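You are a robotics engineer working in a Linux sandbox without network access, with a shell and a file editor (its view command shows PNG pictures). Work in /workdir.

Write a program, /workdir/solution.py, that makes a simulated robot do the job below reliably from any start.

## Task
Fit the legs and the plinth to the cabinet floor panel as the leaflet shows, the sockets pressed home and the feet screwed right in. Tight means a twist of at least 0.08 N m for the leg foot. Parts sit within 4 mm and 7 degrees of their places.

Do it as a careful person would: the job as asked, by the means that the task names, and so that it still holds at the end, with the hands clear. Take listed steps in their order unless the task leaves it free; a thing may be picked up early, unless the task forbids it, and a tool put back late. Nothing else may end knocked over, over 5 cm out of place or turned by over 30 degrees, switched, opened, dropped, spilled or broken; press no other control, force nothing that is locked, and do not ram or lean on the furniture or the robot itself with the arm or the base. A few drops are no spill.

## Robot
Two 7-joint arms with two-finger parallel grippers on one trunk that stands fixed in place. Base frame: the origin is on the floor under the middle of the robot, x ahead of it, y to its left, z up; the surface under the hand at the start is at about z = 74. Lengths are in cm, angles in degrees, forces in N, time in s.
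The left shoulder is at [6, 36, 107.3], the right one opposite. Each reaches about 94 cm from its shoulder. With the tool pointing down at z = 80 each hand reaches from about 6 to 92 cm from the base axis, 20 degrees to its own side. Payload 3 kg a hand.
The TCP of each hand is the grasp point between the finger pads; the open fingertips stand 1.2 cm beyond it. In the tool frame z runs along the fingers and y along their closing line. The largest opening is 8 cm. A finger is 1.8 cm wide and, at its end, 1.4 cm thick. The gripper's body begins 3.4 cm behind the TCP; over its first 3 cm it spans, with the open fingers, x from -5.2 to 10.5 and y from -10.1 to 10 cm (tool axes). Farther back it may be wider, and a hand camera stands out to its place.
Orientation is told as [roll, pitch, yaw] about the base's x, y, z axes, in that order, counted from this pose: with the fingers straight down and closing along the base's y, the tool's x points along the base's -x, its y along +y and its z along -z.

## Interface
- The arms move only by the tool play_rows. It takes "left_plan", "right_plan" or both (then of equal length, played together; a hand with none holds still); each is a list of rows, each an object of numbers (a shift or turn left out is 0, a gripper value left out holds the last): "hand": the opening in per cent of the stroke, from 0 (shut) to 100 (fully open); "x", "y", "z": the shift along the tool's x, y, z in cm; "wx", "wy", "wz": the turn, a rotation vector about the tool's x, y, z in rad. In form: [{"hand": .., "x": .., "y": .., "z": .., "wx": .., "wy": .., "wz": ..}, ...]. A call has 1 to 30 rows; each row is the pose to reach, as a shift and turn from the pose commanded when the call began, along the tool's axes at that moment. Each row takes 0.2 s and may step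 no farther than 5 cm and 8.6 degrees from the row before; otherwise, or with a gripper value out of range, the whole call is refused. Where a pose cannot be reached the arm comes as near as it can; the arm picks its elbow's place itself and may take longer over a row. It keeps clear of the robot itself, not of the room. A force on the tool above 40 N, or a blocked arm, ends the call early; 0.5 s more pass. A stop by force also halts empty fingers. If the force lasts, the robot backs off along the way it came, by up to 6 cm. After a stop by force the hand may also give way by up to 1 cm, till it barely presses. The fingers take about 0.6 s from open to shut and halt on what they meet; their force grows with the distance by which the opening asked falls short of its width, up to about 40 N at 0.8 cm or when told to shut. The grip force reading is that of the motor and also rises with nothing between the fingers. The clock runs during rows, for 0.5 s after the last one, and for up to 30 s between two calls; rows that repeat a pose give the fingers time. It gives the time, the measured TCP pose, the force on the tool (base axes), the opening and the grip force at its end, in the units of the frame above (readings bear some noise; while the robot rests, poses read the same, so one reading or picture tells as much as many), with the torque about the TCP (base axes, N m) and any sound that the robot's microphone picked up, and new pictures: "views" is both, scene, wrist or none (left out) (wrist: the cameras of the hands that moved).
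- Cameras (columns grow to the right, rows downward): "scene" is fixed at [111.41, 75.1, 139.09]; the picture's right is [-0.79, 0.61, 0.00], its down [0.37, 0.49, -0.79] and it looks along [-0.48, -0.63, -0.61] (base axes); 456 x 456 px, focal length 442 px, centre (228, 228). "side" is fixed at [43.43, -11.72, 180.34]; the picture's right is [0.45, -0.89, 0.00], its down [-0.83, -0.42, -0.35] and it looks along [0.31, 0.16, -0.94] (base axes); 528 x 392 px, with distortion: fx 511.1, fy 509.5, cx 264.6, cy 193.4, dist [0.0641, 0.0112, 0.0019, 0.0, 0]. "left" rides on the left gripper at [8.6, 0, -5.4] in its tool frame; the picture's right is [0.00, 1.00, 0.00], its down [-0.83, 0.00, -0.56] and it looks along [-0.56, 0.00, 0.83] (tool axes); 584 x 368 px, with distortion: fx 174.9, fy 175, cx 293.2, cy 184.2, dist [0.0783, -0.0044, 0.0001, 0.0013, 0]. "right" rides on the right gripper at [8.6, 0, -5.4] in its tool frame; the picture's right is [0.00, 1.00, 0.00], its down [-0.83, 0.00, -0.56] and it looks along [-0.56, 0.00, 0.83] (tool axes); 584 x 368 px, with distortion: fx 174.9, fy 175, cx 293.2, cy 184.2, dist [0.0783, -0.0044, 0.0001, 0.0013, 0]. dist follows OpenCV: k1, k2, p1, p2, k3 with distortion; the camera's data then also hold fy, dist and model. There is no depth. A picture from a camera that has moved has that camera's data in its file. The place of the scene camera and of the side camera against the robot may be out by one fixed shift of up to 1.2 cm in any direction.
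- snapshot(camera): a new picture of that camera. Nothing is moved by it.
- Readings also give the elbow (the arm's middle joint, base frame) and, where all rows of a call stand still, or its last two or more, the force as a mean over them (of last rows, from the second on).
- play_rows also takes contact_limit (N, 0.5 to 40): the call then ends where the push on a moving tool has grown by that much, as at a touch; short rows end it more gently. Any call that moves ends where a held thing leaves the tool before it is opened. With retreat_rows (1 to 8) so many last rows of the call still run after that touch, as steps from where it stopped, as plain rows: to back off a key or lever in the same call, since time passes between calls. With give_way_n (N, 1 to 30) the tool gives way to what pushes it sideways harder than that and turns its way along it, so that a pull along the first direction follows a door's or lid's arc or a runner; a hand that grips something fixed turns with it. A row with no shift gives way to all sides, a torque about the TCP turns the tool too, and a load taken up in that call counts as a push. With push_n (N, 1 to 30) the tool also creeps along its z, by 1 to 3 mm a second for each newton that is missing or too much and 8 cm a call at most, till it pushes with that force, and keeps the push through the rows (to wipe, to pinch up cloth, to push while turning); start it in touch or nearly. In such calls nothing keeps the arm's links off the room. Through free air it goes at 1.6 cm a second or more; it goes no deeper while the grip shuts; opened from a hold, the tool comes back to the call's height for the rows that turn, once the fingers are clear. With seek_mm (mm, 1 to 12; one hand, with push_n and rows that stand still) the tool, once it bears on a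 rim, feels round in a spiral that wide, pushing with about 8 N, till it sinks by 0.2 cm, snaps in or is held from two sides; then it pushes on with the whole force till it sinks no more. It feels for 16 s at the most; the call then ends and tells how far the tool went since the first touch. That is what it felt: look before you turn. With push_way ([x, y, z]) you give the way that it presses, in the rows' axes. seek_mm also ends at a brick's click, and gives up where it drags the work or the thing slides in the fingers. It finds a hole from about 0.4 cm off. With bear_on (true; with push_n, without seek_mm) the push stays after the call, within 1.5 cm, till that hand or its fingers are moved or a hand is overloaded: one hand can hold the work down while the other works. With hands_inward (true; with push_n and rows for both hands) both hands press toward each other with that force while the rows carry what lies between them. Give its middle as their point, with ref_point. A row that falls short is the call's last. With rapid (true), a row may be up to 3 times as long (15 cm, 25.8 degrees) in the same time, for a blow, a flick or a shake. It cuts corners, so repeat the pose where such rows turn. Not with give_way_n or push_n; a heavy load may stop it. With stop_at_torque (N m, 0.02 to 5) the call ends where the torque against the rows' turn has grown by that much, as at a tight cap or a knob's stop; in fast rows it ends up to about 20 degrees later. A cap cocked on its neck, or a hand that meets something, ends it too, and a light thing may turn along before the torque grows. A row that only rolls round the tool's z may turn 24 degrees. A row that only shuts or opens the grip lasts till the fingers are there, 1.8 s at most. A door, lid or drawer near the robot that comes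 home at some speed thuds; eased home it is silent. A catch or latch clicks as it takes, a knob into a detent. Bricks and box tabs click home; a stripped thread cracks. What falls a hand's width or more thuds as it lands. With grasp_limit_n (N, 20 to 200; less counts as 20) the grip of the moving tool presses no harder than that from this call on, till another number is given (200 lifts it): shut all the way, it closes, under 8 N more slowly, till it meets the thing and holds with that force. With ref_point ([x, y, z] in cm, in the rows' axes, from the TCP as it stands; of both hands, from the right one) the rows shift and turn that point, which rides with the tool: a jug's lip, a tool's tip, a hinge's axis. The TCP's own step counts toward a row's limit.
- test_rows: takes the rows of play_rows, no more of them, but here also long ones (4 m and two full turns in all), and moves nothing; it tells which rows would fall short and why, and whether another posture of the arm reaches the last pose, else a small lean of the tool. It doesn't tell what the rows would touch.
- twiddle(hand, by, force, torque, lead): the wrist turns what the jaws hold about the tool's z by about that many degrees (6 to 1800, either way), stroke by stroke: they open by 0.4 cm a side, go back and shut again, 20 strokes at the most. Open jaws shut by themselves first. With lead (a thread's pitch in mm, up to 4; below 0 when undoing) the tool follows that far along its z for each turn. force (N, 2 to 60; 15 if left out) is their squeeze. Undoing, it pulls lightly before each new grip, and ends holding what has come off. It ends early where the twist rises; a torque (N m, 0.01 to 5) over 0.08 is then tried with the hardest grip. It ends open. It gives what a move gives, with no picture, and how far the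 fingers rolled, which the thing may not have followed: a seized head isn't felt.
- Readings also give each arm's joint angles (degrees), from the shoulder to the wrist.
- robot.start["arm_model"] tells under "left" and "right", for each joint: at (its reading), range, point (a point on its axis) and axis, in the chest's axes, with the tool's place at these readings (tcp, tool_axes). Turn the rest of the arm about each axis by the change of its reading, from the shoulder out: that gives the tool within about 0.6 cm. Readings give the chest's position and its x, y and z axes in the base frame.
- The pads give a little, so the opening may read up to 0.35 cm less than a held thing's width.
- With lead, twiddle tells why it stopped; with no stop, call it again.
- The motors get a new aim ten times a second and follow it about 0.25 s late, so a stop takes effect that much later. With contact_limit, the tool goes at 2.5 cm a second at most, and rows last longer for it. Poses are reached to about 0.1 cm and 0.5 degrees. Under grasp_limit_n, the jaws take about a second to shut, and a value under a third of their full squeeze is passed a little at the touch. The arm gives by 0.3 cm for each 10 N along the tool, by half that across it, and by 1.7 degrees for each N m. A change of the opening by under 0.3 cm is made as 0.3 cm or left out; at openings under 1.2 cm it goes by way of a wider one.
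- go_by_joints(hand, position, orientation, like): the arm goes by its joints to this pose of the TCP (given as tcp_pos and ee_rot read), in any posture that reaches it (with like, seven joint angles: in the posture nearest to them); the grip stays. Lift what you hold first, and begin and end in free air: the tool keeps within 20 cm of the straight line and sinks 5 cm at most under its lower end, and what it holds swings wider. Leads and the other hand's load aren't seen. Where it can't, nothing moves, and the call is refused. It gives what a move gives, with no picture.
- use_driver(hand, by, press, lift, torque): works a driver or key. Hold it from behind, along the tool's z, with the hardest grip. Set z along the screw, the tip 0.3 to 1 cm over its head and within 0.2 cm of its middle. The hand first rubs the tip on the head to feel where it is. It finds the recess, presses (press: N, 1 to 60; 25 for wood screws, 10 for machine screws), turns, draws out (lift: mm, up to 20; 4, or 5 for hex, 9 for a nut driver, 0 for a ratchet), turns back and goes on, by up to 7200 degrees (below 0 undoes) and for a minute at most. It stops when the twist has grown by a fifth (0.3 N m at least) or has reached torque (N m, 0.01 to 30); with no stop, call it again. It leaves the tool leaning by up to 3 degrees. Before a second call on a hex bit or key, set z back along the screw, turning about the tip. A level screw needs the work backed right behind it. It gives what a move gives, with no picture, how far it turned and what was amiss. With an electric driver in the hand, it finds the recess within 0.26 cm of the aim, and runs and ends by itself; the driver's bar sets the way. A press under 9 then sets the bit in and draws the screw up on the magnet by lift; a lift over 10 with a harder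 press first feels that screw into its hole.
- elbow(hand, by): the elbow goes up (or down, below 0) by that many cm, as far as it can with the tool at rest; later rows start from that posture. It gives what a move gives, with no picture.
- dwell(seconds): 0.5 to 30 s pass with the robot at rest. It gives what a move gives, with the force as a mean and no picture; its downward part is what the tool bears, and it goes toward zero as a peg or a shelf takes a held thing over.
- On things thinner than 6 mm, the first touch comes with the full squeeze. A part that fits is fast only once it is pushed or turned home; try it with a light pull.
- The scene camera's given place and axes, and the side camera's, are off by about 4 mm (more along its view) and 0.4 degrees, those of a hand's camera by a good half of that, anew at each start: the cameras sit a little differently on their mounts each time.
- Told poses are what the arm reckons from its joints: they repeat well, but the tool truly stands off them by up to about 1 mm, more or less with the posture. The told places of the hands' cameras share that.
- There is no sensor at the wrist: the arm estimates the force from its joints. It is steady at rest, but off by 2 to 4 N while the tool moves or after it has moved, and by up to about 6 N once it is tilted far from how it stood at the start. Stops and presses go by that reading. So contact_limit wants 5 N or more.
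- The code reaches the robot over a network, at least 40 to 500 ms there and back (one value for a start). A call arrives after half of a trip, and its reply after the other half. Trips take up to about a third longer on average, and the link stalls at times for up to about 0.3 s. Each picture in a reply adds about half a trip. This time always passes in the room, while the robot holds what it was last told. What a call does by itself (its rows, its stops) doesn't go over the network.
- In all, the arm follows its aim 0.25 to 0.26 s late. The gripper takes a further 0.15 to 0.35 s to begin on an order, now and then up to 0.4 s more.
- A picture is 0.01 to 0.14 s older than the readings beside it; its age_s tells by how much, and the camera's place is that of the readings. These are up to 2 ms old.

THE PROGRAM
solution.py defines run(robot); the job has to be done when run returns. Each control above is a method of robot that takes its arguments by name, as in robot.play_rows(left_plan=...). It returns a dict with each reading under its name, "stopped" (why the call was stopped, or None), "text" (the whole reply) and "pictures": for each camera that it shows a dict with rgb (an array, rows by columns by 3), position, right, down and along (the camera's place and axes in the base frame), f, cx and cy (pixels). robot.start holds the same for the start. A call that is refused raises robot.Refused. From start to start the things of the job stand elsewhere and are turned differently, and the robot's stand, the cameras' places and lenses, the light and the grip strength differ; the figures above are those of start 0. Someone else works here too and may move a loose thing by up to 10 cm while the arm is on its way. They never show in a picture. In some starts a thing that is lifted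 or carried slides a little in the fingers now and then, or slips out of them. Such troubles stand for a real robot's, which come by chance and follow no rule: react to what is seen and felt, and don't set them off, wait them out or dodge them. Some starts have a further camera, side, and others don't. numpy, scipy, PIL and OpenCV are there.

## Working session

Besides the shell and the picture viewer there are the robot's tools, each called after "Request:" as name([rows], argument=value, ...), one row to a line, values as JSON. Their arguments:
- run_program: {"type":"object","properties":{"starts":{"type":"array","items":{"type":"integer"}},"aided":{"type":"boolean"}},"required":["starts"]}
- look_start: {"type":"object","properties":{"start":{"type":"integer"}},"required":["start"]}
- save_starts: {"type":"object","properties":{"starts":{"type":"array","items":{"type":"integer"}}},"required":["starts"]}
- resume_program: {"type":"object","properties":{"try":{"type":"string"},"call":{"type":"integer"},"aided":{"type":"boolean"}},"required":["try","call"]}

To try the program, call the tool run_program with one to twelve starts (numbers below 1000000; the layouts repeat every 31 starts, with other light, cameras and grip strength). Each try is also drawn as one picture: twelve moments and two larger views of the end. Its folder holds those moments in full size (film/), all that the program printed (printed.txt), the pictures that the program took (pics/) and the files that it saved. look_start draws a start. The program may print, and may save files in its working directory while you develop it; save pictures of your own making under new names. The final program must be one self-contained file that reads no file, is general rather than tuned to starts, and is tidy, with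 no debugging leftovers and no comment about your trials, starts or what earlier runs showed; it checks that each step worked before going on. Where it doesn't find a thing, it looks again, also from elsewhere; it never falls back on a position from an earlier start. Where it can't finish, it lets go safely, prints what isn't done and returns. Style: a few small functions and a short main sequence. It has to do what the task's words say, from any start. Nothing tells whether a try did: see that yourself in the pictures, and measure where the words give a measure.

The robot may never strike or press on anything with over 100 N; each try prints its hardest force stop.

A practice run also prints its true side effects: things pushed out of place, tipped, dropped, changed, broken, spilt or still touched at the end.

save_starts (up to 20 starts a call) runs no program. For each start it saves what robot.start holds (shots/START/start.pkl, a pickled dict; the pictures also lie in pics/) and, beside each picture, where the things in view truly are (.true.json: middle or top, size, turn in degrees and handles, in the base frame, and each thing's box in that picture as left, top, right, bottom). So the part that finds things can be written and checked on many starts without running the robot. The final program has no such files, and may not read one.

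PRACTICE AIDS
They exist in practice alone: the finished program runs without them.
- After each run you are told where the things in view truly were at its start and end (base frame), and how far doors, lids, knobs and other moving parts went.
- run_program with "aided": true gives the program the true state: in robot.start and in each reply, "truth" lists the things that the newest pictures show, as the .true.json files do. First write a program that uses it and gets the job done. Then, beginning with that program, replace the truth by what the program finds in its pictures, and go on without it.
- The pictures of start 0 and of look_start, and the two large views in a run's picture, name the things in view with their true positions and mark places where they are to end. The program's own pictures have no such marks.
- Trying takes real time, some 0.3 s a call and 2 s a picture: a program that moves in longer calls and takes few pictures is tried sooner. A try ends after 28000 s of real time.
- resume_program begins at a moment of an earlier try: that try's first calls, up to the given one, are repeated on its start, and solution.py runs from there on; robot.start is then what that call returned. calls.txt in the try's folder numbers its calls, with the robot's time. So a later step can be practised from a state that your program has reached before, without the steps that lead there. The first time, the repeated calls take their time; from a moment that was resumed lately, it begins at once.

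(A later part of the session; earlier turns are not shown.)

View /workdir/o.png

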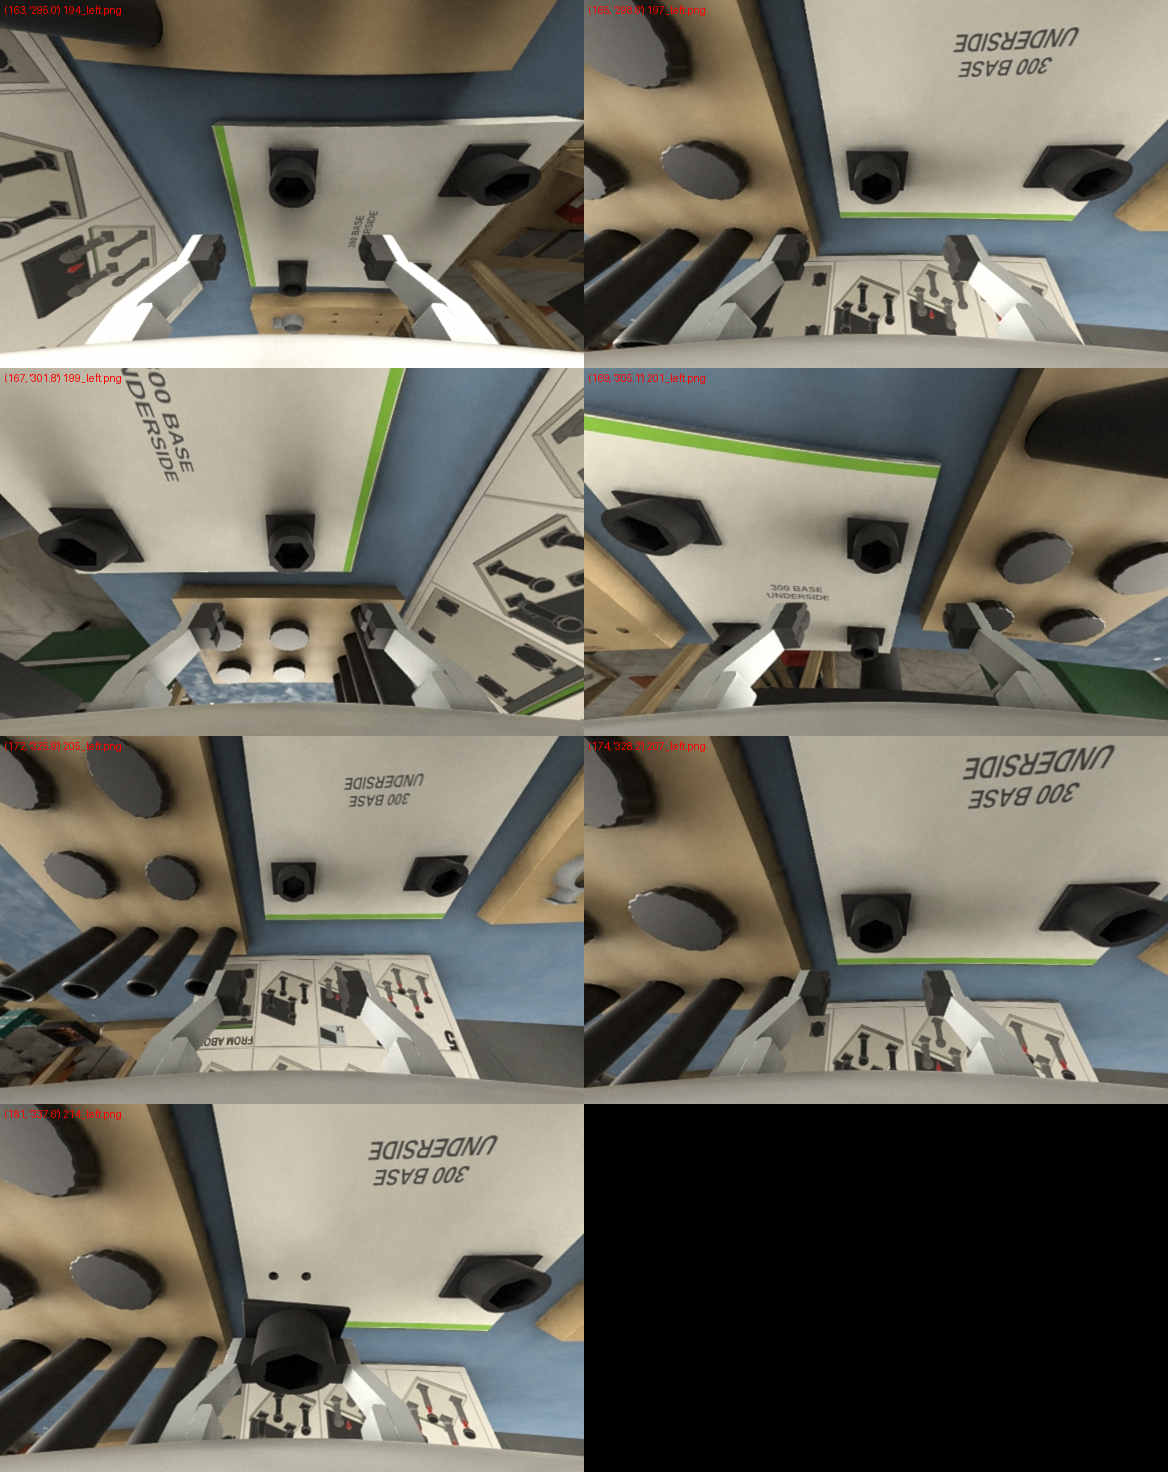

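Request:
run_program(starts=[648,649,650,651])

```text
start 648: the program ran to its end; ended at 1258 s after 479 calls; force stops 0; side effects: none; picture: runs/072_start648/film.png
truly, at the start (base frame, cm): cabinet floor panel middle [74.0, 8.0, 74.9], turned -90.0 degrees; leg tube middle [83.2, -11.3, 80.2], turned -93.0 degrees; leg tube middle [82.8, -17.3, 80.2], turned -93.0 degrees; leg tube middle [82.5, -23.3, 80.2], turned -93.0 degrees; leg tube middle [82.1, -29.3, 80.2], turned -93.0 degrees; plinth clip middle [80.1, 37.8, 77.1], turned -99.0 degrees; plinth clip middle [78.7, 29.0, 77.1], turned -99.0 degrees; plinth middle [74.0, 46.0, 83.6], turned -9.0 degrees; leg socket middle [63.5, 40.5, 77.1], turned -99.0 degrees; leg foot middle [64.5, -14.3, 76.1], turned -93.0 degrees; leg socket middle [62.1, 31.6, 77.1], turned -99.0 degrees; leg foot middle [71.7, -34.7, 75.8], turned -14.0 degrees; leg socket middle [71.4, 39.2, 77.1], turned -99.0 degrees; leg foot middle [73.5, -14.8, 76.1], turned -93.0 degrees; leg socket middle [70.0, 30.4, 77.1], turned -99.0 degrees; leg foot middle [72.9, -24.8, 76.1], turned -93.0 degrees
truly, at the end (base frame, cm): cabinet floor panel middle [68.0, 8.5, 74.9], turned -89.0 degrees; leg tube middle [58.4, -0.5, 82.0], turned -91.0 degrees; leg tube middle [75.3, 17.4, 82.0], turned -90.0 degrees; leg tube middle [75.6, -0.1, 82.0], turned -151.0 degrees; leg tube middle [58.1, 17.1, 82.0], turned -30.0 degrees; plinth clip middle [76.1, 17.5, 79.1], turned -89.0 degrees; plinth clip middle [76.4, -0.1, 79.1], turned -89.0 degrees; plinth middle [79.7, 8.8, 83.1], turned -89.0 degrees; leg socket middle [75.3, 17.4, 76.5], turned -89.0 degrees; leg foot middle [75.3, 17.4, 87.4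], turned -63.0 degrees; leg socket middle [58.4, -0.5, 76.6], turned -89.0 degrees; leg foot middle [58.5, -0.5, 87.4], turned -70.0 degrees; leg socket middle [75.6, -0.1, 76.6], turned 91.0 degrees; leg foot middle [75.6, -0.1, 87.4], turned -79.0 degrees; leg socket middle [58.1, 17.1, 76.6], turned -89.0 degrees; leg foot middle [58.1, 17.1, 87.4], turned -62.0 degrees
The legs and the plinth are fitted.

start 649: the program ran to its end; ended at 1400 s after 478 calls; force stops 1, the hardest at 40 N; side effects: none; picture: runs/072_start649/film.png
truly, at the start (base frame, cm): cabinet floor panel middle [72.4, 15.2, 74.9], turned -99.0 degrees; leg tube middle [84.8, -6.7, 80.2], turned -90.0 degrees; leg tube middle [84.7, -12.7, 80.2], turned -90.0 degrees; leg tube middle [84.7, -18.7, 80.2], turned -90.0 degrees; leg tube middle [84.6, -24.7, 80.2], turned -90.0 degrees; plinth clip middle [84.0, 47.2, 77.1], turned -89.0 degrees; plinth clip middle [84.1, 38.2, 77.1], turned -89.0 degrees; plinth middle [76.6, 54.2, 83.6], turned 1.0 degrees; leg socket middle [67.2, 47.1, 77.1], turned -89.0 degrees; leg foot middle [66.3, -10.5, 76.1], turned -90.0 degrees; leg socket middle [67.2, 38.1, 77.1], turned -89.0 degrees; leg foot middle [64.8, -28.7, 75.8], turned -17.0 degrees; leg socket middle [75.2, 47.1, 77.1], turned -89.0 degrees; leg foot middle [75.3, -10.6, 76.1], turned -90.0 degrees; leg socket middle [75.2, 38.1, 77.1], turned -89.0 degrees; leg foot middle [75.2, -20.6, 76.1], turned -90.0 degrees
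truly, at the end (base frame, cm): cabinet floor panel middle [69.0, 15.7, 74.9], turned -99.0 degrees; leg tube middle [58.2, 8.4, 82.0], turned -41.0 degrees; leg tube middle [60.8, 25.8, 82.0], turned -101.0 degrees; leg tube middle [75.1, 5.8, 82.0], turned -101.0 degrees; leg tube middle [77.8, 23.2, 82.0], turned -101.0 degrees; plinth clip middle [78.7, 23.1, 79.1], turned -100.0 degrees; plinth clip middle [76.0, 5.7, 79.1], turned -99.0 degrees; plinth middle [80.8, 13.8, 83.0], turned -99.0 degrees; leg socket middle [77.8, 23.2, 76.6], turned -99.0 degrees; leg foot middle [77.8, 23.2, 87.4], turned -58.0 degrees; leg socket middle [60.8, 25.8, 76.6], turned -99.0 degrees; leg foot middle [58.2, 8.4, 87.4], turned -62.0 degrees; leg socket middle [75.1, 5.8, 76.6], turned 81.0 degrees; leg foot middle [60.8, 25.8, 87.4], turned -54.0 degrees; leg socket middle [58.1, 8.4, 76.6], turned -99.0 degrees; leg foot middle [75.1, 5.8, 87.4], turned -71.0 degrees
The legs and the plinth are fitted.

start 650: the program ran to its end; ended at 1808 s after 775 calls; force stops 0; side effects: none; picture: runs/072_start650/film.png
truly, at the start (base frame, cm): cabinet floor panel middle [69.5, 9.1, 74.9], turned -90.0 degrees; leg tube middle [83.0, -11.5, 80.2], turned -90.0 degrees; leg tube middle [83.0, -17.5, 80.2], turned -90.0 degrees; leg tube middle [83.0, -23.5, 80.2], turned -90.0 degrees; leg tube middle [83.0, -29.5, 80.2], turned -90.0 degrees; plinth clip middle [76.6, 41.2, 77.1], turned -83.0 degrees; plinth clip middle [77.6, 32.3, 77.1], turned -83.0 degrees; plinth middle [68.4, 47.4, 83.6], turned 7.0 degrees; leg socket middle [59.8, 39.2, 77.1], turned -83.0 degrees; leg foot middle [64.5, -15.5, 76.1], turned -90.0 degrees; leg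 socket middle [60.9, 30.3, 77.1], turned -83.0 degrees; leg foot middle [64.4, -33.4, 75.8], turned -99.0 degrees; leg socket middle [67.8, 40.2, 77.1], turned -83.0 degrees; leg foot middle [73.5, -15.5, 76.1], turned -90.0 degrees; leg socket middle [68.8, 31.2, 77.1], turned -83.0 degrees; leg foot middle [73.5, -25.5, 76.1], turned -90.0 degrees
truly, at the end (base frame, cm): cabinet floor panel middle [67.1, 9.3, 74.9], turned -94.0 degrees; leg tube middle [56.8, 1.1, 82.0], turned -96.0 degrees; leg tube middle [75.2, 17.5, 82.0], turned -95.0 degrees; leg tube middle [58.0, 18.7, 82.0], turned -36.0 degrees; leg tube middle [74.0, 0.0, 82.0], turned -34.0 degrees; plinth clip middle [76.0, 17.5, 79.1], turned -94.0 degrees; plinth clip middle [74.8, 0.0, 79.1], turned -94.0 degrees; plinth middle [78.8, 8.5, 83.0], turned -94.0 degrees; leg socket middle [75.2, 17.5, 76.5], turned -94.0 degrees; leg foot middle [75.2, 17.5, 87.4], turned -64.0 degrees; leg socket middle [56.9, 1.1, 76.6], turned -94.0 degrees; leg foot middle [56.8, 1.1, 87.4], turned -153.0 degrees; leg socket middle [74.0, 0.0, 76.6], turned 86.0 degrees; leg foot middle [74.0, 0.0, 87.4], turned -81.0 degrees; leg socket middle [58.0, 18.7, 76.6], turned -94.0 degrees; leg foot middle [58.0, 18.7, 87.4], turned -10.0 degrees
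Trouble: a tube did not go into its place.
The legs and the plinth are fitted.

start 651: the program ran to its end; ended at 1350 s after 506 calls; force stops 0; side effects: none; picture: runs/072_start651/film.png
truly, at the start (base frame, cm): cabinet floor panel middle [69.9, 10.8, 74.9], turned -86.0 degrees; leg tube middle [86.5, -13.9, 80.2], turned -100.0 degrees; leg tube middle [85.4, -19.8, 80.2], turned -100.0 degrees; leg tube middle [84.3, -25.7, 80.2], turned -100.0 degrees; leg tube middle [83.2, -31.6, 80.2], turned -100.0 degrees; plinth clip middle [81.3, 44.1, 77.1], turned -80.0 degrees; plinth clip middle [82.9, 35.3, 77.1], turned -80.0 degrees; plinth middle [72.7, 49.7, 83.6], turned 10.0 degrees; leg socket middle [64.7, 41.1, 77.1], turned -80.0 degrees; leg foot middle [67.5, -14.5, 76.1], turned -100.0 degrees; leg socket middle [66.3, 32.2, 77.1], turned -80.0 degrees; leg foot middle [68.9, -35.0, 75.8], turned -85.0 degrees; leg socket middle [72.5, 42.5, 77.1], turned -80.0 degrees; leg foot middle [76.4, -16.1, 76.1], turned -100.0 degrees; leg socket middle [74.2, 33.7, 77.1], turned -80.0 degrees; leg foot middle [65.7, -24.3, 76.1], turned -123.0 degrees
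truly, at the end (base frame, cm): cabinet floor panel middle [69.3, 10.9, 74.9], turned -86.0 degrees; leg tube middle [60.2, 1.4, 82.0], turned -88.0 degrees; leg tube middle [59.0, 19.0, 82.0], turned -88.0 degrees; leg tube middle [76.1, 20.2, 82.0], turned -86.0 degrees; leg tube middle [77.4, 2.7, 82.0], turned -86.0 degrees; plinth clip middle [76.9, 20.3, 79.1], turned -86.0 degrees; plinth clip middle [78.2, 2.7, 79.1], turned -87.0 degrees; plinth middle [81.0, 11.8, 83.0], turned -86.0 degrees; leg socket middle [76.1, 20.2, 76.5], turned -86.0 degrees; leg foot middle [76.1, 20.2, 87.4], turned -54.0 degrees; leg socket middle [60.2, 1.4, 76.6], turned -86.0 degrees; leg foot middle [60.2, 1.4, 87.4], turned -135.0 degrees; leg socket middle [77.4, 2.7, 76.6], turned 94.0 degrees; leg foot middle [77.4, 2.7, 87.4], turned -83.0 degrees; leg socket middle [58.9, 18.9, 76.6], turned -86.0 degrees; leg foot middle [59.0, 19.0, 87.4], turned -93.0 degrees
The legs and the plinth are fitted.
```

```bash
cd /workdir && cmp solution.py clean_071.py && echo same
```

```text
same
```

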